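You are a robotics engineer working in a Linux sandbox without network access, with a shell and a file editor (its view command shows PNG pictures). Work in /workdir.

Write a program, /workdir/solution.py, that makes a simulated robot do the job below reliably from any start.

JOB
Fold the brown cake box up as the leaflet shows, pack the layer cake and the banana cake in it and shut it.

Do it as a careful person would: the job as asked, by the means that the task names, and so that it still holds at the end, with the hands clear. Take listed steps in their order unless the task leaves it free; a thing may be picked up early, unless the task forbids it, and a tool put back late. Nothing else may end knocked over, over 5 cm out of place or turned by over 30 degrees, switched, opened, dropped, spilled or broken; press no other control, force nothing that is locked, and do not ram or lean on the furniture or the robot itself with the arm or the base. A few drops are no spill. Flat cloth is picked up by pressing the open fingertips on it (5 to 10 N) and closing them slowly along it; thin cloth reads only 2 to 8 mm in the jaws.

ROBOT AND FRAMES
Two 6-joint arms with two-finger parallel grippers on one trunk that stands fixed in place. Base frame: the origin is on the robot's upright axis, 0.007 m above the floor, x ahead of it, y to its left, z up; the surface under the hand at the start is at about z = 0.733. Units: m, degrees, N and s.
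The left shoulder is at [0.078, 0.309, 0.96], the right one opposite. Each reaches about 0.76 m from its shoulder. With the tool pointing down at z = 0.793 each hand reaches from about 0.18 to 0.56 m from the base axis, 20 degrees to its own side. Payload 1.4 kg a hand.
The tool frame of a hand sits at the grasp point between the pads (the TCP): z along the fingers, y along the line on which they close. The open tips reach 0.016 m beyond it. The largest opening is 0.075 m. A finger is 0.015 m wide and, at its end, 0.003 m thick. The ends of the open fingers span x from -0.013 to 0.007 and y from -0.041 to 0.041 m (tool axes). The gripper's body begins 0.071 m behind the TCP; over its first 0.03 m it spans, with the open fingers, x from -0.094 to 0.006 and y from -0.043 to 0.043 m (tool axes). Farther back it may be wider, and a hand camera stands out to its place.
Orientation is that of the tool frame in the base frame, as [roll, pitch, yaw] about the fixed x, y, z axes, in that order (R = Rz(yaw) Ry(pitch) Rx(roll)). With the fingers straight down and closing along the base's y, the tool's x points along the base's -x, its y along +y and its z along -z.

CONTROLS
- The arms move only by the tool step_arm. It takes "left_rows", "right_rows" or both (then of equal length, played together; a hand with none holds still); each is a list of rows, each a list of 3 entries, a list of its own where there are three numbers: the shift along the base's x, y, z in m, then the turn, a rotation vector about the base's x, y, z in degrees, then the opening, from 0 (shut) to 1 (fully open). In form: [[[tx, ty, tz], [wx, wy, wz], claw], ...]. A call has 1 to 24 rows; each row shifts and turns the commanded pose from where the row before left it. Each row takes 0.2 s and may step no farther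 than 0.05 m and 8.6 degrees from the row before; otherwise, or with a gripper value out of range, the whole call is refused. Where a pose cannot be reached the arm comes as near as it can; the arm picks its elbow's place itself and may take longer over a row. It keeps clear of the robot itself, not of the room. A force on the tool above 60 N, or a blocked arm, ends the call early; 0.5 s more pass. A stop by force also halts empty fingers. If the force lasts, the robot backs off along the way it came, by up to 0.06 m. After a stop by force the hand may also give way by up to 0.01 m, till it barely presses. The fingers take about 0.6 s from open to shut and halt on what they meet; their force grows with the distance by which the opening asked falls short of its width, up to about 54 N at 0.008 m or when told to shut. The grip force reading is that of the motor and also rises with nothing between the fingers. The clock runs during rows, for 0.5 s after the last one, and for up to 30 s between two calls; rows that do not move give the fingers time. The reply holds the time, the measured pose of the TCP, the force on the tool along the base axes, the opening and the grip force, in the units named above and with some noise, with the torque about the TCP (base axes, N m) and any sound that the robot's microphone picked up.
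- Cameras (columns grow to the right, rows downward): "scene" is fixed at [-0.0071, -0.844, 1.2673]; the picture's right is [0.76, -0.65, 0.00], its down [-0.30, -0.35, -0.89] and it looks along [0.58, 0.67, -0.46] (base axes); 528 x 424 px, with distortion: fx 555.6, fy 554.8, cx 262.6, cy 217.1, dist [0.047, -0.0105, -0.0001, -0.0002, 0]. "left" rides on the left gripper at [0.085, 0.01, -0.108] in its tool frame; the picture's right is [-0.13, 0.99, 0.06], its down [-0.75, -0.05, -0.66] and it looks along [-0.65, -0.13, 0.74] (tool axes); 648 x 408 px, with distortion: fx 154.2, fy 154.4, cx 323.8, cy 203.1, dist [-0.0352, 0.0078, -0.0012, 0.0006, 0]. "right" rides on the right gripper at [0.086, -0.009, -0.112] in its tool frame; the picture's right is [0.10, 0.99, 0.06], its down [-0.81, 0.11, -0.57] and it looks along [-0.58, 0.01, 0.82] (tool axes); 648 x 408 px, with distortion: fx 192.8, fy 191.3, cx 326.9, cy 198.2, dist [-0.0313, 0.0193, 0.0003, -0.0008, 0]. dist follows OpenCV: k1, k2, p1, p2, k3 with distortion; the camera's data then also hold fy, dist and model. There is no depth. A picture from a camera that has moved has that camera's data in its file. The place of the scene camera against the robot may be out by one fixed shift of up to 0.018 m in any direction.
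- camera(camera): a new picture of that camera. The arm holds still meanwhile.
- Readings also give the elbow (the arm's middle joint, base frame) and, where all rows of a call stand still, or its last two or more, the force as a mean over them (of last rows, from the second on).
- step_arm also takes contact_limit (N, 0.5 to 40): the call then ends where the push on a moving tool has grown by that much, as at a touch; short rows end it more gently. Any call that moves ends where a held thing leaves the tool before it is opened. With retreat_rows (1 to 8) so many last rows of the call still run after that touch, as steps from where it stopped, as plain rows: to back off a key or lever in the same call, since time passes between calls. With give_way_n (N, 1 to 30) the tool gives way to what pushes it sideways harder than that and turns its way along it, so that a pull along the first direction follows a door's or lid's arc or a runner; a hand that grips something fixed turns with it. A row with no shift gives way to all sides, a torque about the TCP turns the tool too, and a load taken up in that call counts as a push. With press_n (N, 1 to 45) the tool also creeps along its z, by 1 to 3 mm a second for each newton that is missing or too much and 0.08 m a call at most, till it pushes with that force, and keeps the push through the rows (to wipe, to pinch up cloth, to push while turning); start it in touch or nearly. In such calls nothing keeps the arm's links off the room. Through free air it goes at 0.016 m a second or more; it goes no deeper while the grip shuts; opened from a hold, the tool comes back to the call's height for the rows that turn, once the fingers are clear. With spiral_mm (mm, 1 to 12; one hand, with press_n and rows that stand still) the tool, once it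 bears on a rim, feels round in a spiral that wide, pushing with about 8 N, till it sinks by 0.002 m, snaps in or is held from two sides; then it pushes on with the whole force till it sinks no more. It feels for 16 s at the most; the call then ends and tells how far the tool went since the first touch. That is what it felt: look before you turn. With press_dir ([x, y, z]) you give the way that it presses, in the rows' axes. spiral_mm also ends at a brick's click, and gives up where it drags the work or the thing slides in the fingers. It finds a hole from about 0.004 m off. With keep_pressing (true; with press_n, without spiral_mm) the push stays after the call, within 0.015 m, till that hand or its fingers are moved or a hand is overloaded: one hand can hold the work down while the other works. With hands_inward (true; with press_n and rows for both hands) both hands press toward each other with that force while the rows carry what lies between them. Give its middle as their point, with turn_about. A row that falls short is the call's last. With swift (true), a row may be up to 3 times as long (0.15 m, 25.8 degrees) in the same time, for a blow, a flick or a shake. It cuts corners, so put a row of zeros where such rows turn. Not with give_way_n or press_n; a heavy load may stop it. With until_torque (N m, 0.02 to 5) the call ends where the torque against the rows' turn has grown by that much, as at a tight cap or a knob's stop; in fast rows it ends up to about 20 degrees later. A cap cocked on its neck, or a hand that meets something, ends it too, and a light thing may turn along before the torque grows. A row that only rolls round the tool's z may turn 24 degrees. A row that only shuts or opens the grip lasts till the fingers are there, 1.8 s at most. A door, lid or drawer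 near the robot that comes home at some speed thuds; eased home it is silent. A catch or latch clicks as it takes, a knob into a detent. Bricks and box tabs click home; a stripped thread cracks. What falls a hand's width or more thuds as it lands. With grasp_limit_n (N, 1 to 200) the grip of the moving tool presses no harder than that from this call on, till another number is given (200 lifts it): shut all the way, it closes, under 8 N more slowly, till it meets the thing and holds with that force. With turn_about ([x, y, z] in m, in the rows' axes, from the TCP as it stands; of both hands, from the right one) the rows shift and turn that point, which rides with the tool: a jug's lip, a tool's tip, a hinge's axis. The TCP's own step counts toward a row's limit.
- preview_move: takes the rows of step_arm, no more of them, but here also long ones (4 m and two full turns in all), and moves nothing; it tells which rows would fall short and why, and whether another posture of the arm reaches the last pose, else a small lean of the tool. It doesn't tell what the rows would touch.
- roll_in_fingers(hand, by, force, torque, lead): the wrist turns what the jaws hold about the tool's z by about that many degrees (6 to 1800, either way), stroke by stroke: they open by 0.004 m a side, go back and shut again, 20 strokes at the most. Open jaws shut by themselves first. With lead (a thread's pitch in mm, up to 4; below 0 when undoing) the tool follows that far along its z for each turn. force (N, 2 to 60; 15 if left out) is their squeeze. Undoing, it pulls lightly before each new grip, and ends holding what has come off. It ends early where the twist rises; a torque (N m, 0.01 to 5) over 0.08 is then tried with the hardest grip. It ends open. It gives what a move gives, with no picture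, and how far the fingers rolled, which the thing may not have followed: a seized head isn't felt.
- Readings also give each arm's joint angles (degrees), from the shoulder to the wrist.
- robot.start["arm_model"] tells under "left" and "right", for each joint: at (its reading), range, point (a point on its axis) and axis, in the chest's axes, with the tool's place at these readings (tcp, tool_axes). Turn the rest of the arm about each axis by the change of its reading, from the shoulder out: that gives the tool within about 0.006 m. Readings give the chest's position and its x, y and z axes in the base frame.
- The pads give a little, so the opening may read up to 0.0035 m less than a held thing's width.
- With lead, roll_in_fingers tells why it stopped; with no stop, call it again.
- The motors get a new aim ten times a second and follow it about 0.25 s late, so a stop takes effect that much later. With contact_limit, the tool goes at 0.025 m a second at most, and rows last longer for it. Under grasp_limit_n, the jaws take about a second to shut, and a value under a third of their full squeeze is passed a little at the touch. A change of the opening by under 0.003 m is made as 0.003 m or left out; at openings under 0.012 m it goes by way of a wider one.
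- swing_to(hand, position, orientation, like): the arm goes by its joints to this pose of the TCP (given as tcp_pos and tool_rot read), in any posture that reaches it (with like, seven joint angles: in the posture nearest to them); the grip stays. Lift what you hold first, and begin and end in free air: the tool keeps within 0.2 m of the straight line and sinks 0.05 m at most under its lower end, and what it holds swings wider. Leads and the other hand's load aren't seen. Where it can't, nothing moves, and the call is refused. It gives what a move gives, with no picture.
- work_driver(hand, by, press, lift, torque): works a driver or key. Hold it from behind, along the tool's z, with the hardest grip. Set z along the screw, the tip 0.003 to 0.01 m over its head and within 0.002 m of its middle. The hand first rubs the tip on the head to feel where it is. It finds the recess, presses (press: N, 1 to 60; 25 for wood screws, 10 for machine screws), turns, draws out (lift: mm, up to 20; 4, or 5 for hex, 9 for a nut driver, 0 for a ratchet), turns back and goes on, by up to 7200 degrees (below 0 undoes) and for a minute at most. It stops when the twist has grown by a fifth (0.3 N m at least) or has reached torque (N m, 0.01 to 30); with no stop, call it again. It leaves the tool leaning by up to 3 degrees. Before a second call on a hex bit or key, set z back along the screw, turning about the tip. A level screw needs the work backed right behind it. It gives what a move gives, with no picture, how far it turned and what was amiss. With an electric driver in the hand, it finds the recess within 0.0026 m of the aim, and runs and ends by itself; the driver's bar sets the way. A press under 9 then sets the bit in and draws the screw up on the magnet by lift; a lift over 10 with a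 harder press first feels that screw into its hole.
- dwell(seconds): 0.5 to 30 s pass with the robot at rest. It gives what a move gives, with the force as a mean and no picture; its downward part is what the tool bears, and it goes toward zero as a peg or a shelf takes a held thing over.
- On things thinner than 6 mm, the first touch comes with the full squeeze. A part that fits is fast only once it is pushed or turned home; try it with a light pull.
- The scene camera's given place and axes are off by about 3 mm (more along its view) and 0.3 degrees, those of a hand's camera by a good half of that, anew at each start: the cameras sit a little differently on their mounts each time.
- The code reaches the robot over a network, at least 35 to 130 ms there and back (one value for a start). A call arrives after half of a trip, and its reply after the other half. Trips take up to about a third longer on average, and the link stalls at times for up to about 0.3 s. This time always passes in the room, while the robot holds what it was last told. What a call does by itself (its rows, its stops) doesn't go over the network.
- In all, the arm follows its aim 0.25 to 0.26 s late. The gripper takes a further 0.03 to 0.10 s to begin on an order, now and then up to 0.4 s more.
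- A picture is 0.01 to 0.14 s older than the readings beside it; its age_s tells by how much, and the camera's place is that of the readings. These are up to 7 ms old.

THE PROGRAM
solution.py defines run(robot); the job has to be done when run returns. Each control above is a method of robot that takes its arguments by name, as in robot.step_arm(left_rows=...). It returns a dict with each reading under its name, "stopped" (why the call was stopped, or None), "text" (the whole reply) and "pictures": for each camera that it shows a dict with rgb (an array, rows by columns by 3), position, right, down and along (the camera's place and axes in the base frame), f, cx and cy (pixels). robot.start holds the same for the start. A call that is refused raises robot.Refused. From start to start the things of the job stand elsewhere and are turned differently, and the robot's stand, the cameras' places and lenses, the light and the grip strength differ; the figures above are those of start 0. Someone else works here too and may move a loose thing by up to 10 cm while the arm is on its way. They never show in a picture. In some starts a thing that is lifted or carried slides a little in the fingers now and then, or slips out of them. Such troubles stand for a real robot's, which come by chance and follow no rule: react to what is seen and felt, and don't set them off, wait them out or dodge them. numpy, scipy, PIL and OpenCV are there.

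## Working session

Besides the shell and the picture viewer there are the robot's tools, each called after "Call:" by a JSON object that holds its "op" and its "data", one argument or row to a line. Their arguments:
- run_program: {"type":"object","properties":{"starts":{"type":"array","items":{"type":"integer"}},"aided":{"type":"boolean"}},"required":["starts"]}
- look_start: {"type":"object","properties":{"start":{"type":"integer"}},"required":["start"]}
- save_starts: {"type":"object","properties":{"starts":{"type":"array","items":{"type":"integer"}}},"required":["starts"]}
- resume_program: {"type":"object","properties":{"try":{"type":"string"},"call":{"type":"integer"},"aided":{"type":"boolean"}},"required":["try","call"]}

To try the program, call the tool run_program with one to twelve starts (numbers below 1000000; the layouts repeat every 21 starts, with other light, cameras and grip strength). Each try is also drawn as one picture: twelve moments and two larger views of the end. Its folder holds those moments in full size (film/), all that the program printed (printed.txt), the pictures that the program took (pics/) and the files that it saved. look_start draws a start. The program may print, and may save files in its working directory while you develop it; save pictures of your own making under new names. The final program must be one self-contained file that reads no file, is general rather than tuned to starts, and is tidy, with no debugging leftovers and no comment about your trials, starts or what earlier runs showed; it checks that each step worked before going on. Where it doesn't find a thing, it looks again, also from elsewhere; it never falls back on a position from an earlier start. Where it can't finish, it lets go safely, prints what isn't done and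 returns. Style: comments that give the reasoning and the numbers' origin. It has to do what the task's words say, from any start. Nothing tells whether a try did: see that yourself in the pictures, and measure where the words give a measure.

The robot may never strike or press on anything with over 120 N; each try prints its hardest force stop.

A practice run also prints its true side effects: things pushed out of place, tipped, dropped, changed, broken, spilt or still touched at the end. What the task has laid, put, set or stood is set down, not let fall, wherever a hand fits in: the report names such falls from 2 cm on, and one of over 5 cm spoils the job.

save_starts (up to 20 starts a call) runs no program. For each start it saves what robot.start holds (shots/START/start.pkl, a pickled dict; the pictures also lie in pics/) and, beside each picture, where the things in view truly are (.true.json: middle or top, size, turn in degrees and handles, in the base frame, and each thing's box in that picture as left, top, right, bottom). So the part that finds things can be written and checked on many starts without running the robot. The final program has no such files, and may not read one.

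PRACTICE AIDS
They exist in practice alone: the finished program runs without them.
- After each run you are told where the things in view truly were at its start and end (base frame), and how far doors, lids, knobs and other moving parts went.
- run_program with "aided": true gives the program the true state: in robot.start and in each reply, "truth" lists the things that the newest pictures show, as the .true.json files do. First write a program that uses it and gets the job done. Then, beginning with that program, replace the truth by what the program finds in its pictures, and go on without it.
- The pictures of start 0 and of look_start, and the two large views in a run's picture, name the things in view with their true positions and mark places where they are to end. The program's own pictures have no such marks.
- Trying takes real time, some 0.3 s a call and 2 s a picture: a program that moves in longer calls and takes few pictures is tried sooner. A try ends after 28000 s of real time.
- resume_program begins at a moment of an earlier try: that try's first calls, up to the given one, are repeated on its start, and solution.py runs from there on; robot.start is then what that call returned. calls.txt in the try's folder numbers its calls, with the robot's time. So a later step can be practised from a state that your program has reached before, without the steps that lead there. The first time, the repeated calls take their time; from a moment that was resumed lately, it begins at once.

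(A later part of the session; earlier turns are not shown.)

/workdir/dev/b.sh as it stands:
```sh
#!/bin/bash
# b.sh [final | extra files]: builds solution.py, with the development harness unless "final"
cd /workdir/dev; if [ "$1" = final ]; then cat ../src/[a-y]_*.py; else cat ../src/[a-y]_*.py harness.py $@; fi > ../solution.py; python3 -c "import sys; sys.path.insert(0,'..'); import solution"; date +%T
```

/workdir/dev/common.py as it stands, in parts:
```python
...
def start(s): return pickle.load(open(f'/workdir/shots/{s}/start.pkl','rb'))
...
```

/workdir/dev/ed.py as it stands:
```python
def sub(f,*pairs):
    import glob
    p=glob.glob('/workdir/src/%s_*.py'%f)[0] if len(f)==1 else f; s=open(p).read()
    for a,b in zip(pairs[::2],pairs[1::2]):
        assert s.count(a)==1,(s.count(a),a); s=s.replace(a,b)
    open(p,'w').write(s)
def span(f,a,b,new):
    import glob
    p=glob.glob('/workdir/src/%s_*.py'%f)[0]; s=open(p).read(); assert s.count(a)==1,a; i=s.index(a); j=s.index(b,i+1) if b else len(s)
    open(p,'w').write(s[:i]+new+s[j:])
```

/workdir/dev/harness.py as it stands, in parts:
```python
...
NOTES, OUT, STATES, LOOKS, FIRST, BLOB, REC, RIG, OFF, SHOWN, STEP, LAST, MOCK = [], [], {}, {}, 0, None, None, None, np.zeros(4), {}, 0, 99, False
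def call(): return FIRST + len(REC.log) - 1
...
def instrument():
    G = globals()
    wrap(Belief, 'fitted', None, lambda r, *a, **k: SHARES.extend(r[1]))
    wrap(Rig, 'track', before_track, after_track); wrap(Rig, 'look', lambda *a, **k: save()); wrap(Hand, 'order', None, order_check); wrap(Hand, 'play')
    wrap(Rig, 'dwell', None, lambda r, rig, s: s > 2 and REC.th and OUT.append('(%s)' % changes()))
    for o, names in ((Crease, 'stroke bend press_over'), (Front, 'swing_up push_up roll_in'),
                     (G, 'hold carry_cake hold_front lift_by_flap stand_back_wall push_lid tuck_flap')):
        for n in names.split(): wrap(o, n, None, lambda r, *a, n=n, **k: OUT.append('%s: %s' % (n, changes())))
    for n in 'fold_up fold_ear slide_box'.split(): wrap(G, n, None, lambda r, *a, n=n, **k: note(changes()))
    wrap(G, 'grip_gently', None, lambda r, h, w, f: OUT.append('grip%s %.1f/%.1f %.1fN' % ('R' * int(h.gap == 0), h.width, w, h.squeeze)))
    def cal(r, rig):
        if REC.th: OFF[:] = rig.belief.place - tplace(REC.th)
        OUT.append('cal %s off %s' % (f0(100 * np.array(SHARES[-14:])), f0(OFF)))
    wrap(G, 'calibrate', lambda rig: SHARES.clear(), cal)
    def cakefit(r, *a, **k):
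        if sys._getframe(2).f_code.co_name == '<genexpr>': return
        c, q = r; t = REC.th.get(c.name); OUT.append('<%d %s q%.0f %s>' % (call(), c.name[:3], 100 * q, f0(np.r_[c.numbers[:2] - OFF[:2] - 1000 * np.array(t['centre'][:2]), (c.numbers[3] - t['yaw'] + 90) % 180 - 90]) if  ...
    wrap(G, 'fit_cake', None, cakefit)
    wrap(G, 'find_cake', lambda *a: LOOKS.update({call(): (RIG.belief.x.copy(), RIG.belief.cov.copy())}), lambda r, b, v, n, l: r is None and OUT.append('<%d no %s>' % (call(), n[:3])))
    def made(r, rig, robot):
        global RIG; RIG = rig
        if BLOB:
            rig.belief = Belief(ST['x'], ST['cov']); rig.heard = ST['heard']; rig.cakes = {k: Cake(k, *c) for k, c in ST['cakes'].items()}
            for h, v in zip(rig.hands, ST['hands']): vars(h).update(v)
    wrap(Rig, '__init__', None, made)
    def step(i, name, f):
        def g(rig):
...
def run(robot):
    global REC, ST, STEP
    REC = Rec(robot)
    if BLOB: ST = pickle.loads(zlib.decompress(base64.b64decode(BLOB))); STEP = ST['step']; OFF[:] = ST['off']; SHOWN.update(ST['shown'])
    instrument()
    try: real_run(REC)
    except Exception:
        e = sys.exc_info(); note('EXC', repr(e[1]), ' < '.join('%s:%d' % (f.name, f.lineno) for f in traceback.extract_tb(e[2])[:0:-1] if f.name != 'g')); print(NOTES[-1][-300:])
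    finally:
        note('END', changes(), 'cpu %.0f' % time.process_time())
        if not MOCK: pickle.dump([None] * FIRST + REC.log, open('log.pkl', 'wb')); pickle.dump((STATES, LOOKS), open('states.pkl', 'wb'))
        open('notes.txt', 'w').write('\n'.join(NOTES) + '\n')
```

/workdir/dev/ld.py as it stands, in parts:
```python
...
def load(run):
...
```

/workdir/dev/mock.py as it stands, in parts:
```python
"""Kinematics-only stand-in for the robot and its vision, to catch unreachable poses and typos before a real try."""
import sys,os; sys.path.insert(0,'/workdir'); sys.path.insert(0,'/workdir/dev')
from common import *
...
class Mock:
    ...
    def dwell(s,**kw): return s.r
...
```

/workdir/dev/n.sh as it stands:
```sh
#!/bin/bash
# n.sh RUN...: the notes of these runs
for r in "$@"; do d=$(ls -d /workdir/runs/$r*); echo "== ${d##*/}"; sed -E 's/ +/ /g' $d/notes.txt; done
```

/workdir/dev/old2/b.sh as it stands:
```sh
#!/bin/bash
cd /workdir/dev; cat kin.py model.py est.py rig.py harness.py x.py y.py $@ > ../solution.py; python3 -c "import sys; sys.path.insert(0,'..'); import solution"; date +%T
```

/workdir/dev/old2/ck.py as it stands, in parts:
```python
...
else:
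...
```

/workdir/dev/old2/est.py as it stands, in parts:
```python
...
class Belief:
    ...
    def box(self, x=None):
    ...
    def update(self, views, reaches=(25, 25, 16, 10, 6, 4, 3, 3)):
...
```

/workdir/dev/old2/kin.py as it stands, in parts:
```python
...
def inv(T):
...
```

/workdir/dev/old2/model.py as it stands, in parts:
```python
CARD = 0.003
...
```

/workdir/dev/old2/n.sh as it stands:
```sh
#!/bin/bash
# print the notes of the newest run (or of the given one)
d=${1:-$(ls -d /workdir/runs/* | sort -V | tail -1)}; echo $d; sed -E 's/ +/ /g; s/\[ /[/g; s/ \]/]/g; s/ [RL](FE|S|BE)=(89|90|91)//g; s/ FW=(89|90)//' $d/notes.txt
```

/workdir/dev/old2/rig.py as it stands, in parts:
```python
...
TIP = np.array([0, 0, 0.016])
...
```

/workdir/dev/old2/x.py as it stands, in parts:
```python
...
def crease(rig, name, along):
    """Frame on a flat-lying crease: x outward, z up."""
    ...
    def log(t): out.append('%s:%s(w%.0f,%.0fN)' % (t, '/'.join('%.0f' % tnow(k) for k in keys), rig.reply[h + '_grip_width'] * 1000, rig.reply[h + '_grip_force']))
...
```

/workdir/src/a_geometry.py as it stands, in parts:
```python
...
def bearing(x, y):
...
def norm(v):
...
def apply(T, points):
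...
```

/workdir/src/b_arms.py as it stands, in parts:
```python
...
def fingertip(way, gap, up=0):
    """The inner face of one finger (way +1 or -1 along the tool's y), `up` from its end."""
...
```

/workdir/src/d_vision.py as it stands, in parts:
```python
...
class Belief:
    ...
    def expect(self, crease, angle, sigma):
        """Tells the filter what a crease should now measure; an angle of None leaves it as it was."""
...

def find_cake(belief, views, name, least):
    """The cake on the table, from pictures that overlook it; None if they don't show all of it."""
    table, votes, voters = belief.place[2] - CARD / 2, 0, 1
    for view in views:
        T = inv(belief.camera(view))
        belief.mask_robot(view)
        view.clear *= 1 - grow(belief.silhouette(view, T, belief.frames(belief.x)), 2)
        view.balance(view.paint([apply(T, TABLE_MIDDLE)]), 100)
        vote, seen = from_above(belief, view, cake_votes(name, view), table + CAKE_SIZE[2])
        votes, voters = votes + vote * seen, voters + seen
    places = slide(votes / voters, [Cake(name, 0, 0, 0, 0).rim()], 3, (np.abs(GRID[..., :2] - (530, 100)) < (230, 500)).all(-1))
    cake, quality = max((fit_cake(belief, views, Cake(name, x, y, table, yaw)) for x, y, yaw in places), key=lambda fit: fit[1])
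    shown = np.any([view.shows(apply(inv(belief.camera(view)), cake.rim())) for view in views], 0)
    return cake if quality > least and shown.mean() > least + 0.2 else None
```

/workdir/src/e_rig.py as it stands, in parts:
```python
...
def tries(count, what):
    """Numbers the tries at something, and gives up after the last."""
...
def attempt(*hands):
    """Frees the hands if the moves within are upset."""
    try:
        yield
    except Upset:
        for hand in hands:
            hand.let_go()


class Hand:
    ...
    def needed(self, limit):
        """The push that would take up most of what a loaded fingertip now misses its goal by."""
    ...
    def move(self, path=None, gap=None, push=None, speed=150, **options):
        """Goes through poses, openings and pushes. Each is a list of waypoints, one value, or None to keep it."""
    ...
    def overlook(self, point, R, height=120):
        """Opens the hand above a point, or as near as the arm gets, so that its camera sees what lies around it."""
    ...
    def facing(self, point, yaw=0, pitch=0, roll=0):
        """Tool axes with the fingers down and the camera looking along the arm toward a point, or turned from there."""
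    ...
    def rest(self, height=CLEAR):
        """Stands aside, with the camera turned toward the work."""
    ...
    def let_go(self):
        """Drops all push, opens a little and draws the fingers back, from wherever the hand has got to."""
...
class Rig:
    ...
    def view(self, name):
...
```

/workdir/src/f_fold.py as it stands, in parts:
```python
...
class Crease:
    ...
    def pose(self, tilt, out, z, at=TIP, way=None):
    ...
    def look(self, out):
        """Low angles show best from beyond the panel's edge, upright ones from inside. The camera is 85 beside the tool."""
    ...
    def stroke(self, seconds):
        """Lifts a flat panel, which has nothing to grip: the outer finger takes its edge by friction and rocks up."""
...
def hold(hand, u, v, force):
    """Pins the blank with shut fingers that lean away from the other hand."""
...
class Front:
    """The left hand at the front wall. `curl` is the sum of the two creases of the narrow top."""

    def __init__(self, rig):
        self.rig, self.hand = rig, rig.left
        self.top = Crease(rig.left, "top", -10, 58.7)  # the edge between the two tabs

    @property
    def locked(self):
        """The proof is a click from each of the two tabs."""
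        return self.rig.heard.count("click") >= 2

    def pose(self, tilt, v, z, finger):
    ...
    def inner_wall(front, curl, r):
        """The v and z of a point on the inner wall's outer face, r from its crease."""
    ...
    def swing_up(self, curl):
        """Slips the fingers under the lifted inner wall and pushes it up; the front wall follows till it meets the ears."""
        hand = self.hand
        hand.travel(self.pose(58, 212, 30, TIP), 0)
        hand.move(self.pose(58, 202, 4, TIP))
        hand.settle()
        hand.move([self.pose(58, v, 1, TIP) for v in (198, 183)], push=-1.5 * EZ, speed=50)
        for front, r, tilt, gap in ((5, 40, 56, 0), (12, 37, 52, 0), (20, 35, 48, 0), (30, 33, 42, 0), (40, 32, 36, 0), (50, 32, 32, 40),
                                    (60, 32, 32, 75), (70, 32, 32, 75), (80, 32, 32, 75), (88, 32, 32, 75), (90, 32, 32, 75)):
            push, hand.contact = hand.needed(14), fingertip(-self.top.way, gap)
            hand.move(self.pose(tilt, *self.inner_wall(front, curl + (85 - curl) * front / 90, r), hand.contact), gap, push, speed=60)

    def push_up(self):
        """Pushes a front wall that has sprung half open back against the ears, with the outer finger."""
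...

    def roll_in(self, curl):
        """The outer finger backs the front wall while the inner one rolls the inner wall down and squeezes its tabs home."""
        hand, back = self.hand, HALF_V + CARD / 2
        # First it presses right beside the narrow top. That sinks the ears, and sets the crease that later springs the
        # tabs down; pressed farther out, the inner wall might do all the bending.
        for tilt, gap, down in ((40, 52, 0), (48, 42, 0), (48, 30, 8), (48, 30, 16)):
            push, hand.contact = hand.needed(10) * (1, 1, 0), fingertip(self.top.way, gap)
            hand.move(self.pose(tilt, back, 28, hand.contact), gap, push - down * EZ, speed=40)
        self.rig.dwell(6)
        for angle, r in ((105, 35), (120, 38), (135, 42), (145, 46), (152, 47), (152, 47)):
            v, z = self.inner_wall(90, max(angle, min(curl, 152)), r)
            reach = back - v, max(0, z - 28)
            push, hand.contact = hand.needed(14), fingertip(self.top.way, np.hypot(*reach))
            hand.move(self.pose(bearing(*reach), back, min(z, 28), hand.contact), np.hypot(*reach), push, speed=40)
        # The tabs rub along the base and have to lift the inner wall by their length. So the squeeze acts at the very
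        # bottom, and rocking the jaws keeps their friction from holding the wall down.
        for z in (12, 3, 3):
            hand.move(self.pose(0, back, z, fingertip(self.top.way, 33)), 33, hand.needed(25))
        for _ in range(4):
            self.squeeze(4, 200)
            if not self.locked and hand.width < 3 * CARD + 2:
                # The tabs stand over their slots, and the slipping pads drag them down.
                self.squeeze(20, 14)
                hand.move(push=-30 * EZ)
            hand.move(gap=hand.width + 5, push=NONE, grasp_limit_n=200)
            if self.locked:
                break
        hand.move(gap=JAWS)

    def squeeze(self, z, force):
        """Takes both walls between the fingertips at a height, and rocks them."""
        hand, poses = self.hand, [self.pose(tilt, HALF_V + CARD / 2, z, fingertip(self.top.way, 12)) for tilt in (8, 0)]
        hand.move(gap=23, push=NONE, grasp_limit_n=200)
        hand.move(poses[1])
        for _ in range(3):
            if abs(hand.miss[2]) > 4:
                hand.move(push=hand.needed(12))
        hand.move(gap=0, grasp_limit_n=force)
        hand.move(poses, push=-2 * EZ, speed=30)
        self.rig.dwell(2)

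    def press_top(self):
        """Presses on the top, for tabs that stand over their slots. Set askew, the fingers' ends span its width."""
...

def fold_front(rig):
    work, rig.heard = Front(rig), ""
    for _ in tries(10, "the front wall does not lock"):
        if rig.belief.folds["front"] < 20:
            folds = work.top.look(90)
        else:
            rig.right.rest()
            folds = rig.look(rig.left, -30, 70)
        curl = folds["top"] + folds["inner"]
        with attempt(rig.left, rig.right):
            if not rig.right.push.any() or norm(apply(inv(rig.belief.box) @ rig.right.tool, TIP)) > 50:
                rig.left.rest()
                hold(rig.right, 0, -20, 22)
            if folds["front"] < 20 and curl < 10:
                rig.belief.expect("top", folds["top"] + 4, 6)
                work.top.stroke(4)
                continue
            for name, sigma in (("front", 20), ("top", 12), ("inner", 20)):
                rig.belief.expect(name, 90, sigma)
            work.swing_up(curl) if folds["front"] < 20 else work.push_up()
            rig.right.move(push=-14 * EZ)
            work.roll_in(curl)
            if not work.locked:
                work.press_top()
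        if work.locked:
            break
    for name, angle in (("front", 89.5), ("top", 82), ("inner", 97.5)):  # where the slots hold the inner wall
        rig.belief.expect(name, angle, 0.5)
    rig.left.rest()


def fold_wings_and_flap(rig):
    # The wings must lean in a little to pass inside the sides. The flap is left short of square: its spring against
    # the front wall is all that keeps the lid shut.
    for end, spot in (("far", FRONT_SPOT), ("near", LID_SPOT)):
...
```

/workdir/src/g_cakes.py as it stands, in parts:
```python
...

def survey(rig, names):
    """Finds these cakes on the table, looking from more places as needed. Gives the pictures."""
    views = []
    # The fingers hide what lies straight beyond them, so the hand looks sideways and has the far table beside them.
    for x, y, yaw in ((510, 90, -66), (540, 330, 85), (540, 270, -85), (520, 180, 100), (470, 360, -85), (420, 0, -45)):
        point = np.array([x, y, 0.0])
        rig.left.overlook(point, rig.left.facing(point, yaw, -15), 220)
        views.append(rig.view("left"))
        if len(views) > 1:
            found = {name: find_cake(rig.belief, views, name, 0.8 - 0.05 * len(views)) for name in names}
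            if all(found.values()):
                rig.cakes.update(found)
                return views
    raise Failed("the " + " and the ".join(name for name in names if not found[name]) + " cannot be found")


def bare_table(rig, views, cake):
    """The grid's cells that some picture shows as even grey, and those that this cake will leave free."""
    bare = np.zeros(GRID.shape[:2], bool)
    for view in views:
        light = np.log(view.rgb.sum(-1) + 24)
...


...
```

View /tmp/a.png

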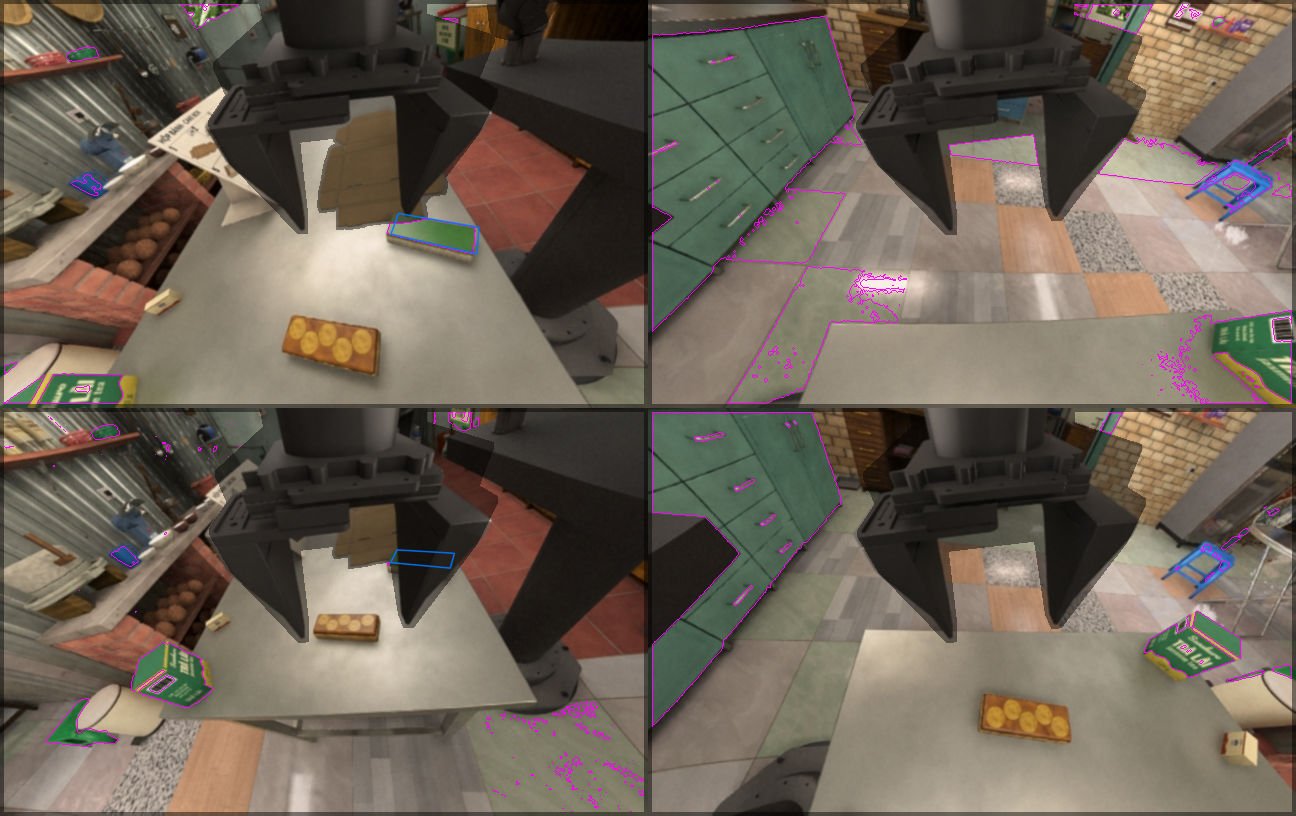

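```bash
cd /workdir/dev; python3 - <<'E'
import sys; sys.path.insert(0,'/workdir/dev')
from ed import *
sub('d','''def find_cake(belief, views, name, least):
    """The cake on the table, from pictures that overlook it; None if they don't show all of it."""''','''def find_cake(belief, views, name):
    """The likeliest place of a cake on the table, and how sure that is: up to 0.8, if the pictures show all of it."""''',
"    return cake if quality > least and shown.mean() > least + 0.2 else None","    return cake, min(quality, shown.mean() - 0.2)")
span('g','def survey','def bare_table','''def survey(rig, names):
    """Finds these cakes on the table, looking from more places as needed. Gives the pictures."""
    # The fingers hide what lies straight beyond them, so the hand looks sideways and has the far table beside them.
    places, views = [(510, 90, -66), (540, 330, 85), (470, 360, -85), (540, 270, -85), (520, 180, 100), (420, 0, -45)], []
    for i in tries(9, "the " + " or the ".join(names) + " cannot be found"):
        x, y, yaw = places[i % len(places)]
        point = np.array([x, y, 0.0])
        rig.left.overlook(point, rig.left.facing(point, yaw, -15), 220)
        views.append(rig.view("left"))
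        if i:
            found = sorted((find_cake(rig.belief, views, name) for name in names), key=lambda find: find[1])
            worst, sureness = found[0]
            if sureness > 0.73 - 0.03 * i:
                rig.cakes.update({cake.name: cake for cake, _ in found})
                return views
            if sureness > 0.2 and i % 3 == 1:  # a closer look at what may be it, from either side in turn
                places.insert(i + 1, (*worst.numbers[:2], 70 * (-1) ** i))


''')
sub('/workdir/dev/harness.py',"lambda r, b, v, n, l: r is None and OUT.append('<%d no %s>' % (call(), n[:3]))","lambda r, b, v, n: r[1] < .76 - .03 * len(v) and OUT.append('<%d no %s%.0f>' % (call(), n[:3], 100 * r[1]))")
E
./n.sh 064_start17 | cut -c1-900 | sed -n '2p;9,20p'; ./py tr.py 064_start17 left 560 640 front top inner "near front ear" "far front ear" "near side" "far side" | cut -c1-120
```

```text
[35] cal 98,100,100,99,97,42,99,95,99,98,99,97,95,100 off -9,4,1,0 box459,-213,735,20 lay483,110,748,0 ban686,274,748,0 #0 done
[339] stroke: fs=28 box417,-236,735,-1 <339 98,98 2,1,0> 
[367] LEFT (fs=116 box405,-236,735,-1) bend: fs=65 <356 89,98 1,0,0> <367 99,99 1,0,0> box426,-234,735,-1
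[378] (fs=148 ffe=-28 fbe=-28) bend: fs=86 ffe=-13 fbe=-13 <378 80,98 2,0,0> 
[388] <388 99,99 0,1,0> box460,-176,735,-1
[391] <391 100,99 -1,-1,0> 
[406] (ns=140 nfe=-12 nbe=-12) press_over: ns=83 nfe=0 nbe=0 <406 97,100 1,1,0> 
[422] (ns=144 nfe=-23 nbe=-23) press_over: ns=86 nfe=-10 nbe=-10 <422 96,98 1,-1,0 nbe~-0> 
[422] #2 done
[432] <432 87,97 1,0,0> box425,-231,735,0
[449] hold: <440 98,98 1,0,0> (fs=90 fbe=151) fbe=89
[462] <453 94,96 0,0,0 nbe~1> (ns=90 nbe=153) ns=86 nbe=90
[481] <481 85,97 1,-1,1> box419,-26,735,-1
560 1 g75 w75 0N -1,152,45 -2,89,86 F 1,-2,-2 | 76.3 8.2 27.7 88.0 87.8 86.7 85.8  
561 2 g75 w75 0N -1,133,42 -3,71,83 F 2,-2,-2 | 89.6 8.1 27.6 89.6 89.6 86.7 85.8  
562 2 g75 w75 0N 1,126,37 0,63,78 F -1,-5,-3 | 90.5 14.8 36.8 90.1 90.3 86.7 85.8  
563 2 g75 w75 0N -5,116,30 -5,52,69 F 4,-6,-5 | 90.5 31.6 43.1 91.8 91.1 86.6 85.9  
564 1 g75 w75 0N 0,102,27 -2,39,67 F 0,-3,-5 | 90.5 39.8 42.6 91.9 91.6 86.6 86.0  
565 st w75 0N 1,102,27 -1,39,67 F -1,-3,-3 | 90.5 39.8 42.4 91.9 91.6 86.6 86.0  
566 3 g52 w53 3N 2,84,37 1,44,72 F -3,-6,-2 | 90.5 35.6 38.7 91.4 91.3 86.6 86.0  
567 3 g42 w43 5N 0,84,39 -1,55,71 F 0,-7,-4 | 90.5 33.5 36.0 92.1 91.5 86.6 86.0  
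568 4 g30 w29 1N -1,84,48 0,66,70 F -1,-2,-2 | 90.5 33.0 31.2 91.6 91.1 86.5 86.0 d0,-2,0,0 STOP
569 st w28 0N -1,85,47 -1,66,69 F 1,-3,-3 | 90.5 32.6 31.1 91.1 91.1 86.5 86.0 d0,-2,0,0 
570 1 g30 w30 7N 3,81,43 3,62,65 F -2,-11,-14 | 90.6 42.4 42.1 92.4 91.8 86.5 86.0 d0,-2,0,0 
571 4 g30 w30 8N 3,79,30 2,59,53 F -3,-5,-16 | 90.5 60.8 70.7 93.0 93.1 86.6 86.6 d0,-2,0,0 
572 dw w29 7N 2,79,30 1,60,52 F -2,-6,-16 | 90.3 65.4 66.5 93.3 93.3 86.8 86.8 d0,-2,0,0 
573 7 g46 w47 1N -22,84,1 -22,41,21 F 3,-2,-4 | 87.1 64.9 73.0 89.3 89.3 87.1 87.1 d0,-2,0,0 
574 5 g42 w44 1N -21,85,5 -21,42,15 F 2,0,0 | 87.3 63.2 78.1 89.3 89.3 87.2 87.2 d0,-2,0,0 
575 5 g39 w39 2N -21,89,13 -22,50,12 F 3,-3,0 | 88.0 62.2 82.6 89.4 89.4 87.2 87.2 d0,-2,0,0 
576 2 g36 w36 4N -22,92,12 -22,56,11 F 5,-3,2 | 88.0 60.1 87.7 89.4 89.4 87.2 87.2 d0,-2,0,0 
577 1 g31 w30 2N -17,87,13 -17,57,12 F 1,0,0 | 88.6 60.7 96.0 89.5 89.5 87.2 87.2 d-1,-2,0,0 STOP
578 st w30 2N -16,86,12 -16,56,11 F 1,1,2 | 88.6 60.7 95.9 89.5 89.5 87.2 87.2 d-1,-2,0,0 
579 1 g31 w30 2N -16,91,12 -16,61,11 F 4,-2,3 | 88.6 60.4 96.3 89.5 89.5 87.2 87.2 d-1,-2,0,0 
580 1 g31 w30 2N -12,91,15 -12,61,14 F 5,-2,1 | 88.5 60.0 95.9 89.5 89.5 87.2 87.2 d-1,-2,0,0 
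581 1 g33 w33 2N -3,88,16 -3,54,16 F 1,-1,-1 | 88.3 59.2 92.7 89.4 89.4 87.2 87.2 d0,-2,0,0 
582 1 g33 w33 2N 0,85,14 0,52,14 F -1,1,-1 | 88.8 59.2 92.6 89.6 89.5 87.2 87.2 d0,-2,0,0 
583 2 g33 w33 2N -5,90,10 -5,56,9 F 5,-4,-3 | 88.5 59.1 92.6 89.5 89.5 87.1 87.2 d0,-2,0,0 
584 2 g23 w23 2N 1,83,9 1,60,9 F -1,1,-1 | 89.2 59.6 105.0 89.5 89.5 87.3 87.3 d0,-2,0,0 
585 1 g23 w22 1N 8,80,9 8,58,10 F -5,4,0 | 89.1 59.8 104.9 89.5 89.5 87.4 87.4 d0,-2,0,0 
586 1 g0 w8 54N 4,82,8 4,74,8 F -2,1,-2 | 90.3 62.6 117.1 89.9 89.9 87.8 87.8 d0,-2,0,0 
587 8 g0 w8 54N -5,87,7 -5,79,7 F 4,-3,-5 | 90.4 61.9 117.7 89.9 89.9 87.9 87.9 d0,-2,0,0 
588 dw w8 54N -3,86,7 -3,78,7 F 3,-2,-4 | 90.4 61.9 117.7 89.9 89.9 88.0 88.0 d0,-2,0,0 
589 1 g23 w23 1N -4,89,7 -4,65,8 F 4,-2,-2 | 89.0 57.1 106.2 89.5 89.5 87.9 87.9 d0,-2,0,0 
590 1 g23 w23 1N 0,86,13 0,63,13 F 1,1,2 | 89.0 55.9 107.1 89.5 89.5 87.9 87.9 d0,-2,0,0 
591 1 g23 w23 1N 4,83,20 4,60,21 F -3,4,2 | 88.8 54.4 105.9 89.5 89.5 87.9 87.9 d0,-2,0,0 
592 1 g0 w8 30N 2,82,21 2,73,21 F -2,2,0 | 90.5 58.8 120.6 90.0 90.0 87.8 87.9 d0,-2,0,0 
593 8 g0 w9 9N -4,86,19 -4,77,19 F 2,-2,-1 | 90.5 60.0 119.4 90.0 90.0 87.9 87.9 d0,-2,0,0 
594 dw w9 10N -4,85,19 -4,77,19 F 2,-1,0 | 90.5 60.1 119.4 90.0 90.0 87.9 88.0 d0,-2,0,0 
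595 12 g0 w9 11N -1,80,5 -1,71,5 F 0,-1,-20 | 90.5 60.4 119.1 90.0 90.0 88.0 88.0 d0,-2,0,0 
596 12 g14 w13 1N -1,84,11 -1,72,11 F -2,1,2 | 90.2 58.5 117.1 89.7 89.7 87.9 88.0 d0,-2,0,0 
597 1 g23 w24 1N 5,82,16 5,58,17 F -4,4,0 | 89.0 55.7 106.6 89.5 89.5 87.9 87.9 d0,-2,0,0 
598 1 g23 w23 1N 3,83,8 2,60,9 F -1,2,-1 | 89.2 54.8 109.4 89.5 89.5 87.9 88.0 d0,-2,0,0 
599 1 g0 w8 57N 0,83,7 0,75,7 F 0,1,0 | 90.5 57.8 121.6 90.0 89.9 87.9 88.0 d0,-2,0,0 
600 8 g0 w8 57N -12,91,6 -12,82,6 F 8,-6,-2 | 90.5 59.9 119.7 89.9 89.9 88.0 88.0  
601 dw w8 57N -5,86,7 -5,77,7 F 3,-2,-3 | 90.5 59.9 119.6 89.9 89.9 88.0 88.0  
602 1 g23 w24 1N -7,92,9 -7,68,9 F 5,-4,0 | 89.1 55.3 107.7 89.5 89.5 87.9 88.0  
603 1 g23 w23 1N -2,88,14 -2,65,14 F 1,0,1 | 89.2 54.5 109.5 89.5 89.5 87.9 88.0  
604 1 g23 w23 1N -3,88,20 -3,65,20 F 2,0,2 | 88.9 53.2 106.9 89.5 89.5 87.9 88.0  
605 1 g0 w9 18N 0,83,21 0,74,21 F -1,1,1 | 90.5 58.4 121.0 90.0 90.0 87.8 88.0  
606 8 g0 w9 19N -4,85,20 -4,77,20 F 2,-2,-3 | 90.5 60.2 119.3 90.0 90.0 87.9 88.0  
607 dw w9 18N -4,85,20 -4,76,20 F 2,-2,-2 | 90.5 60.3 119.3 90.0 90.0 87.9 88.0  
608 12 g0 w9 19N 4,77,21 4,68,21 F -2,1,-25 | 90.4 60.9 118.6 90.0 90.0 88.0 88.0  
609 12 g14 w13 1N -9,89,22 -9,76,22 F 6,-4,0 | 89.9 57.5 115.4 89.6 89.6 87.9 88.0  
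610 1 g23 w23 0N -3,87,22 -3,64,23 F 2,0,0 | 88.8 55.0 105.4 89.5 89.5 87.9 88.0  
611 1 g23 w23 1N -1,86,13 -1,63,14 F 2,-1,-2 | 89.0 54.4 107.7 89.5 89.5 87.9 88.0  
612 1 g23 w23 0N -9,91,3 -10,68,3 F 5,-3,-1 | 89.3 54.0 111.1 89.5 89.5 87.9 88.0  
613 1 g0 w8 57N -5,85,3 -5,76,3 F 2,-1,0 | 90.5 57.1 122.3 90.0 89.9 88.0 88.0  
614 8 g0 w8 57N -16,92,2 -16,83,2 F 9,-6,-1 | 90.5 59.8 119.8 89.9 89.9 88.1 88.1  
615 dw w8 57N -8,87,3 -8,78,3 F 4,-3,-2 | 90.5 59.8 119.7 89.9 89.9 88.1 88.1  
616 1 g23 w23 0N -1,86,4 -1,62,5 F -1,1,1 | 89.2 56.1 108.7 89.5 89.5 88.0 88.1  
617 1 g23 w23 2N -9,92,17 -10,69,16 F 6,-4,1 | 89.0 53.7 107.9 89.5 89.5 87.9 88.1  
618 1 g0 w9 20N -2,85,18 -2,76,18 F 0,-1,0 | 90.5 58.4 121.0 90.0 90.0 87.8 88.0  
619 8 g0 w9 20N -3,84,17 -3,76,17 F 1,-1,-1 | 90.5 60.1 119.4 90.0 90.0 87.9 88.1  
620 dw w9 20N -3,84,18 -3,76,18 F 1,-1,-2 | 90.5 60.1 119.4 90.0 90.0 87.9 88.1  
621 12 g0 w9 20N 1,78,19 1,70,19 F -1,-1,-24 | 90.4 60.8 118.7 90.0 90.0 88.0 88.1  
622 12 g14 w15 2N 5,77,20 4,62,20 F -5,6,1 | 89.8 57.7 113.8 89.6 89.6 87.9 88.1  
623 1 g23 w23 1N -3,87,21 -4,64,21 F 1,-1,0 | 88.8 54.1 105.2 89.5 89.5 87.8 88.1  
624 1 g23 w23 1N 0,83,14 0,60,15 F 0,1,-2 | 89.0 54.2 107.9 89.5 89.5 87.8 88.0  
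625 1 g23 w23 0N 4,83,6 4,60,6 F -3,2,-2 | 89.2 53.8 109.9 89.5 89.5 87.9 88.0  
626 1 g0 w8 57N -5,86,4 -5,78,4 F 2,-2,0 | 90.5 57.0 122.3 90.0 89.9 87.9 88.1  
627 8 g0 w8 57N -15,91,4 -15,83,4 F 9,-6,-3 | 90.5 59.7 119.8 89.9 89.9 88.0 88.2  
628 dw w8 57N -4,85,5 -4,76,5 F 2,-2,-3 | 90.5 59.7 119.8 89.9 89.9 88.0 88.2  
629 1 g23 w23 1N 5,81,7 5,57,7 F -4,3,-1 | 89.1 55.9 107.5 89.5 89.5 87.9 88.1  
630 1 g23 w23 1N 0,86,15 0,63,15 F -1,1,2 | 89.1 53.7 109.1 89.5 89.5 87.9 88.1  
631 1 g23 w23 1N 4,81,20 4,58,21 F -4,4,0 | 89.0 52.9 108.3 89.5 89.5 87.9 88.1  
632 1 g0 w8 31N -2,84,20 -2,75,20 F -1,1,1 | 90.5 58.1 121.3 90.0 90.0 87.8 88.1  
633 8 g0 w9 10N -4,85,19 -4,77,19 F 1,-2,-1 | 90.5 60.0 119.5 90.0 90.0 87.9 88.1  
634 dw w9 10N -5,86,19 -5,77,19 F 1,-2,0 | 90.5 60.1 119.4 90.0 90.0 87.9 88.1  
635 12 g0 w9 11N 4,76,6 4,67,6 F -4,3,-20 | 90.5 60.5 119.0 90.0 90.0 88.0 88.2  
636 12 g14 w14 1N -3,83,12 -3,69,13 F -2,2,2 | 90.0 56.4 116.7 89.6 89.6 87.9 88.1  
637 1 g75 w75 0N -5,117,14 -5,42,13 F -1,0,2 | 53.4 36.3 72.6 87.7 85.9 86.8 88.0  
638 2 g75 w75 0N 1,119,76 1,44,75 F -3,2,2 | 52.1 36.3 72.6 87.7 85.8 86.8 87.9  
639 7 g0 w0 43N -11,76,75 -11,76,75 F 2,-1,0 | 52.1 36.3 72.6 87.7 85.8 86.8 87.9  
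```

```bash
cd /workdir/dev; cat ../src/c_blank.py | sed -n '3,45p'; for r in 064_start15 064_start6 062_start0 062_start10 062_start11 062_start13; do ./n.sh $r | grep -o "{[0-9]* [^}]*click[^}]*}" | cut -c1-40; done; c=$(./n.sh 064_start15 | grep -o "{[0-9]* [^}]*click" | head -1 | tr -d '{' | cut -d' ' -f1); ./py tr.py 064_start15 left $((c-26)) $((c+1)) front top inner "near front ear" "far front ear" "near side" "far side" | cut -c1-100
```

```text
# ---------------------------------------------------------------- the blank

CARD = 3.0
# Where the creases lie on the blank, as measured on pictures of it.
HALF_U, HALF_V, WALL = 91.4, 81.5, 53.0
EAR_V, TOP_V, INNER_V, FLAP_V, WING_U = 78.3, 134.5, 141.3, -287.2, 87.0
LID_V = -TOP_V


def build_blank():
    """Each panel as (parent, a point of its crease, the crease's axis, outline), lying flat. Folding up is positive."""
    def both(*half):
        return [*half] + [(-u, v) for u, v in reversed(half)]
    panels = {
        "base": (None, (0, 0), EX, both((HALF_U, -HALF_V), (HALF_U, HALF_V))),
        "front": ("base", (0, HALF_V), EX, both((92.7, HALF_V), (92.7, TOP_V))),
        "top": ("front", (0, TOP_V), EX, both((89.3, TOP_V), (89.3, INNER_V))),
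        "inner": ("top", (0, INNER_V), EX, both((89, INNER_V), (86.3, 193.2), (67.5, 193.2), (66, 196), (35.5, 196), (34, 193.2))),
        "back": ("base", (0, -HALF_V), -EX, both((92.7, LID_V), (92.7, -HALF_V))),
        "lid": ("back", (0, LID_V), -EX, both((WING_U, FLAP_V), (WING_U, LID_V))),
        "flap": ("lid", (0, FLAP_V), -EX, both((71, -333), (83, FLAP_V))),
    }
    side = [(HALF_U, -EAR_V), (144.8, -EAR_V), (144.8, EAR_V), (HALF_U, EAR_V)]
    ear = [(95, EAR_V), (142.5, EAR_V), (142.5, 119), (133.3, 139.3), (95, 139.3)]
    wing = [(WING_U, -283), (132.2, -264.5), (132.2, -191.5), (120.5, -168.5), (105.5, -150.5), (WING_U, -139.7)]
    for s, end in ((-1, "near "), (1, "far ")):
        panels[end + "side"] = ("base", (s * HALF_U, 0), -s * EY, [(s * u, v) for u, v in side][::s])
        panels[end + "front ear"] = (end + "side", (0, EAR_V), EX, [(s * u, v) for u, v in ear][::s])
        panels[end + "back ear"] = (end + "side", (0, -EAR_V), -EX, [(s * u, -v) for u, v in ear][::-s])
        panels[end + "wing"] = ("lid", (s * WING_U, 0), -s * EY, [(s * u, v) for u, v in wing][::s])
    return {name: (parent, np.array([*at, 0]), axis, np.array([(u, v, 0) for u, v in outline]))
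            for name, (parent, at, axis, outline) in panels.items()}


def edge_marks(outline, spacing=5):
    """Points along an anticlockwise outline, and the outward direction at each."""
    points, outward = [], []
    for a, b in zip(outline, np.roll(outline, -1, 0)):
        n = int(norm(b - a) / spacing)
        points += [a + (b - a) * (i + 0.5) / n for i in range(n)]
        outward += [np.cross(unit(b - a), EZ)] * n
    return np.array(points), np.array(outward)

{450 heard: click, click}
{501 heard: click, click}
{448 heard: click, click}
{440 heard: click, click}
{413 heard: click, click}
{516 heard: click, click}
424 st w31 0N 0,90,43 0,71,67 F -1,-2,-2 | 86.3 47.3 14.2 89.2 89.2 87.1 87.0 d2,-11,0,0 
425 1 g30 w31 3N -1,81,37 -2,61,60 F 2,-2,-10 | 90.6 72.2 19.1 93.2 93.3 87.6 87.6 d2,-11,0,0 
426 4 g30 w31 1N 1,89,40 0,69,65 F 0,-1,-2 | 85.6 59.1 13.5 89.2 89.2 87.4 87.8 d4,-19,0,-1 STOP
427 st w31 1N 1,89,40 0,69,64 F 0,-1,-2 | 85.4 59.0 13.5 89.1 89.2 87.3 87.8 d4,-19,0,-1 
428 4 g30 w30 6N 5,85,36 3,66,59 F -3,1,-15 | 83.1 88.4 22.6 89.2 89.2 89.8 89.8 d4,-19,0,-1 
429 dw w30 6N 5,85,37 3,65,60 F -3,2,-16 | 83.2 88.5 22.6 89.2 89.2 89.8 89.8 d4,-19,0,0 
430 7 g46 w46 2N 2,102,27 3,61,48 F -4,-2,-12 | 88.2 97.8 30.6 90.6 89.8 90.9 90.3 d4,-19,0,0 
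431 5 g42 w44 1N -23,100,1 -23,57,10 F -1,1,-5 | 88.9 97.1 62.6 89.6 89.6 90.8 90.4 d3,-18,0,0 
432 5 g39 w38 2N -24,97,11 -24,59,10 F 1,2,-4 | 88.9 97.1 62.6 89.6 89.6 90.8 90.4 d3,-17,0,0 
433 2 g36 w36 2N -19,91,11 -19,56,10 F -2,5,-3 | 88.9 97.0 62.7 89.6 89.6 90.8 90.4 d3,-16,0,0 
434 1 g31 w32 3N -22,89,10 -22,57,10 F 2,5,-3 | 88.9 96.9 62.9 89.6 89.6 90.8 90.4 d2,-15,0,0 
435 1 g31 w32 2N -23,92,10 -23,60,9 F 2,4,0 | 88.9 96.8 63.0 89.6 89.6 90.8 90.4 d3,-12,0,-1 
436 1 g33 w32 2N -18,87,11 -18,55,10 F -2,7,-1 | 88.9 96.7 63.1 89.6 89.6 90.8 90.4 d4,-9,0,-2 
437 1 g33 w32 2N -28,92,11 -27,60,10 F 6,3,-6 | 88.9 96.7 63.2 89.6 89.6 90.8 90.4 d4,-9,0,-2 
438 1 g33 w32 3N -16,84,12 -14,52,11 F -2,9,-6 | 88.9 96.7 63.2 89.6 89.6 90.8 90.4 d5,-7,0,-4 
439 4 g23 w23 0N -21,84,8 -20,61,7 F -1,1,1 | 88.8 81.9 84.1 89.5 89.5 88.8 89.0 d7,-7,0,-3 STOP
440 st w23 1N -23,86,8 -22,63,7 F 1,-2,0 | 88.8 82.1 83.8 89.5 89.5 88.8 89.0 d7,-7,0,-3 
441 1 g23 w23 0N -15,81,8 -14,59,8 F -4,3,0 | 88.8 82.1 83.6 89.5 89.5 88.8 89.0 d7,-7,0,-3 
442 1 g23 w23 0N -16,83,7 -15,60,8 F -3,3,0 | 88.8 82.6 83.5 89.5 89.5 88.8 89.0 d7,-7,0,-3 
443 1 g0 w9 57N -22,84,6 -22,75,6 F 2,1,-1 | 89.9 72.2 108.0 89.6 89.6 88.4 88.4 d8,-7,0,-2 
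444 8 g0 w8 56N -35,92,6 -35,84,5 F 12,-6,-4 | 90.0 74.4 105.9 89.6 89.6 88.5 88.5 d10,-2,0,0 
445 dw w8 57N -25,86,6 -25,78,6 F 4,-2,-4 | 90.0 74.4 105.9 89.6 89.6 88.5 88.5 d10,-2,0,0 
446 1 g23 w23 0N -17,89,6 -17,66,6 F 1,1,0 | 89.6 76.8 102.2 89.6 89.6 88.6 88.6 d10,-2,0,0 
447 1 g23 w23 0N -16,91,15 -16,67,15 F 1,0,2 | 89.6 77.1 101.9 89.6 89.6 88.6 88.6 d10,-2,0,0 
448 1 g23 w23 0N -10,88,20 -10,64,21 F -1,1,0 | 89.6 77.4 101.7 89.6 89.6 88.6 88.6 d10,-2,0,0 
449 1 g0 w9 10N -16,87,20 -16,77,20 F 2,-2,-1 | 89.7 78.0 102.3 89.6 89.6 88.6 88.7 d10,-2,0,0 
450 8 g0 w9 10N -17,85,21 -17,76,21 F 3,-2,-4 | 89.6 80.2 100.2 89.6 89.6 88.7 88.7 d10,-2,0,0 
```

```bash
cd /workdir/dev; cat ck.py; cut -c1-100 ckpt.py; sed -n '/^def fingertip/,/^$/p;/^def outside/,/^$/p' ../src/b_arms.py ../src/c_blank.py; grep -n "^TIP\|^JAWS\|^LOW\|^HIGH" ../src/*.py; for r in 064_start17 064_start15 064_start6 062_start12; do ./n.sh $r | grep -B0 "swing_up" | cut -c1-420; done
```

```text
"""ck.py RUN CALL [LAST]: writes ckpt.py with the program's last saved state up to that call."""
import sys,glob,pickle,base64,zlib
d=glob.glob('/workdir/runs/%s*'%sys.argv[1])[0]; S=pickle.load(open(d+'/states.pkl','rb'))[0]; c=max(k for k in S if k<=int(sys.argv[2])); print(d,c,'step',pickle.loads(S[c])['step'])
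open('/workdir/dev/ckpt.py','w').write('FIRST = %d\nLAST = %s\nBLOB = %r\n'%(c,(sys.argv+['99'])[3],base64.b64encode(zlib.compress(S[c]))))
FIRST = 399
LAST = 4
BLOB = b'eJyMfAc01u//t1lCJTubhMjKSNzXx96SLRq2jIysimSVLcoeocwyMpLCdSOyR4msMqI0zCgq49F9+fk9z3P+5zzP/T2
def fingertip(way, gap, up=0):
    """The inner face of one finger (way +1 or -1 along the tool's y), `up` from its end."""
    return TIP + (0, way * gap / 2, -up)

def outside(name, u, v, gap=0, **angles):
    """Where the blank's point (u, v) of a panel gets to when folded, taken `gap` off the box's outer face."""
    return apply(panel_frames(angles)[name], (u, v, -CARD / 2 - gap))
../src/b_arms.py:9:LOW = np.array([-148.0, -88, 14, -88, -88, -118])
../src/b_arms.py:10:HIGH = np.array([148.0, 118, 175, 88, 88, 118])
../src/b_arms.py:11:TIP = np.array([0, 0, 16.0])  # the fingers' ends in the tool's frame
../src/b_arms.py:12:JAWS = 75.0
[648] <515 95,97 -3,3,0> hold: (ffe=86 TO=8 IN=26) stroke: ffe=83 TO=1 IN=9 <534 90,99 -2,0,0 TO~9> (ffe=89 TO=6 IN=39) stroke: ffe=83 TO=1 IN=18 <546 93,98 -2,0,0 TO~17> swing_up: fs=86 nfe=92 ffe=92 FR=90 TO=40 IN=43 LEFT (TO=65 IN=66) LEFT roll_in: nfe=88 ffe=86 FR=53 TO=36 IN=73 {639 left hand out of reach, : row 6 (row 6: the arm would meet the other arm; short by 0.001 m and 7.0 degrees)} {641 left hand out of 
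[456] <382 94,83 3,-1,0> hold: (ffe=96 TO=13 IN=25) stroke: fs=87 ffe=87 TO=2 IN=8 <402 96,95 2,0,0 TO~11> swing_up: nfe=92 ffe=93 FR=91 TO=59 IN=23 LEFT LEFT (ns=90 fs=90 nfe=89 ffe=89 FR=83 TO=88 box425,-43,738,-1) LEFT {450 heard: click, click} roll_in: FR=90 TO=82 IN=98 box431,-26,738,0 #4 done
[508] <427 98,75 0,0,0> hold: (ffe=90 TO=8 IN=26) stroke: ffe=86 TO=0 IN=9 <448 95,98 1,-1,0 TO~9> (TO=6 IN=38) stroke: TO=0 IN=17 <461 96,97 1,0,0 TO~17> swing_up: nfe=93 ffe=93 FR=91 TO=40 IN=40 (ns=90 fs=90 nfe=90 ffe=90 TO=96 IN=36) {501 heard: click, click} roll_in: TO=82 IN=97 #4 done
[1289] <381 99,97 4,1,0> hold: (TO=13 IN=23) stroke: TO=1 IN=8 <403 98,100 2,1,0 TO~10> swing_up: nfe=97 ffe=104 FR=91 TO=56 IN=21 LEFT LEFT LEFT LEFT roll_in: nfe=87 ffe=89 FR=55 TO=32 IN=73 box403,-16,739,0 <514 94,97 1,2,0 FR~40 TO~97 IN~88> hold: FR=43 IN=70 push_up: FR=73 LEFT roll_in: FR=56 IN=80 <607 98,96 2,1,0 TO~85 IN~90> hold: FR=52 push_up: FR=71 LEFT LEFT LEFT roll_in: FR=57 <711 97,95 1,1,0 TO~83 IN~90>
```

```bash
cd /workdir/dev; cat > ck.py <<'E'
"""ck.py LAST RUN:CALL ...: writes ckpt.py with the program's last saved states up to these calls."""
import sys,glob,pickle,base64,zlib
o={}
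for a in sys.argv[2:]:
    run,c=a.split(':'); d=sorted(glob.glob('/workdir/runs/%s*'%run))[0]; S=pickle.load(open(d+'/states.pkl','rb'))[0]; c=max(k for k in S if k<=int(c)); print(d,c,'step',pickle.loads(S[c])['step'])
    o[pickle.load(open(d+'/log.pkl','rb'))[c][2]['time_s']]=c,base64.b64encode(zlib.compress(S[c]))
open('/workdir/dev/ckpt.py','w').write('LAST = %s\nBLOB = %r\n'%(sys.argv[1],o))
E
python3 - <<'E'
import sys; sys.path.insert(0,'/workdir/dev')
from ed import *
sub('/workdir/dev/harness.py',"global REC, ST, STEP\n","global REC, ST, STEP, FIRST\n","if BLOB: ST = pickle.loads(zlib.decompress(base64.b64decode(BLOB)))","if BLOB: FIRST, blob = BLOB[min(BLOB, key=lambda t: abs(t - robot.start['time_s']))]; ST = pickle.loads(zlib.decompress(base64.b64decode(blob)))",
"'swing_up push_up roll_in'","'swing_up push_up set_top roll_in press_top'")
sub('e','''        for hand in hands:
            hand.let_go()''','''        for hand in hands:
            with suppress(Upset):
                hand.let_go()''')
span('f','    def roll_in(self, curl)','        # The tabs rub along','''    def set_top(self):
        """Backs the front wall with the outer finger and presses the inner one flat on the top's inner edge. That sinks
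        the ears and sets the crease that will spring the tabs down; else the inner wall might do all the bending."""
        # The jaws open under the load, so that the pad's friction helps. Closing, it would jam the crease.
        for tilt, gap, z, down in ((40, 52, 28, 0), (48, 40, 30, 2), (50, 28, 34, 5), (50, 28, 34, 26), (50, 38, 26, 26)):
            self.hand.contact = fingertip(-self.top.way, gap, 15)
            self.hand.move(self.pose(tilt, self.FACE, z, fingertip(self.top.way, gap)), gap, self.rig.belief.box[:3, :3] @ (0, -3, -down), speed=40)
        self.rig.dwell(6)
        self.hand.move(push=NONE)

    def roll_in(self):
        """The inner finger rolls the inner wall down and squeezes its tabs home."""
        hand = self.hand
        for angle, r in ((120, 32), (135, 40), (145, 45), (152, 47), (152, 47)):
            v, z = self.inner_wall(90, angle, r)
            reach = self.FACE - v, max(0, z - 28)
            push, hand.contact = hand.needed(8), fingertip(self.top.way, np.hypot(*reach))
            hand.move(self.pose(bearing(*reach), self.FACE, min(z, 28), hand.contact), np.hypot(*reach), push, speed=40)
''')
sub('f',"self.pose(0, back, z, fingertip(self.top.way, 33)), 33, hand.needed(25))","self.pose(0, self.FACE, z, fingertip(self.top.way, 33)), 33, hand.needed(25))",
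"self.pose(tilt, HALF_V + CARD / 2, z, fingertip(self.top.way, 12))","self.pose(tilt, self.FACE, z, fingertip(self.top.way, 12))",
'''of the narrow top."""

''','''of the narrow top."""
    FACE = HALF_V + CARD / 2

''',"push, hand.contact = hand.needed(14), fingertip(-self.top.way, gap)","push, hand.contact = hand.needed(9), fingertip(-self.top.way, gap)")
span('f','def fold_front(rig)','def fold_wings','''def fold_front(rig):
    work, rig.heard = Front(rig), ""
    for _ in tries(12, "the front wall does not lock"):
        folds = work.top.look(90) if rig.belief.folds["front"] < 20 else rig.look(rig.left, -30, 70)
        front, curl = folds["front"], folds["top"] + folds["inner"]
        with attempt(rig.left, rig.right):
            if front > 80:  # it would have sprung open, had its tabs not caught in their slots
                work.press_top()
            else:
                if not rig.right.push.any() or norm(apply(inv(rig.belief.box) @ rig.right.tool, TIP)) > 50:
                    rig.left.rest()
                    hold(rig.right, 0, -20, 22)
                if front < 20 and curl < 10:
                    rig.belief.expect("top", folds["top"] + 4, 6)
                    work.top.stroke(4)
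                    continue
                for name, angle, sigma in (("front", 70, 20), ("top", 55, 10), ("inner", 80, 20)):
                    rig.belief.expect(name, angle, sigma)
                work.swing_up(curl) if front < 20 else work.push_up()
                work.set_top()
                work.roll_in()
        rig.left.rest()
        if work.locked:
            break
        rig.right.rest()
    for name, angle in (("front", 89.5), ("top", 82), ("inner", 97.5)):  # where the slots hold the inner wall
        rig.belief.expect(name, angle, 0.5)


''')
E
./py ck.py 4 064_start17:545 064_start15:401 064_start6:460 062_start12:402; ./b.sh ckpt.py
```

```text
/workdir/runs/064_start17 542 step 4
/workdir/runs/064_start15 398 step 4
/workdir/runs/064_start6 457 step 4
/workdir/runs/062_start12 399 step 4
03:43:56
```

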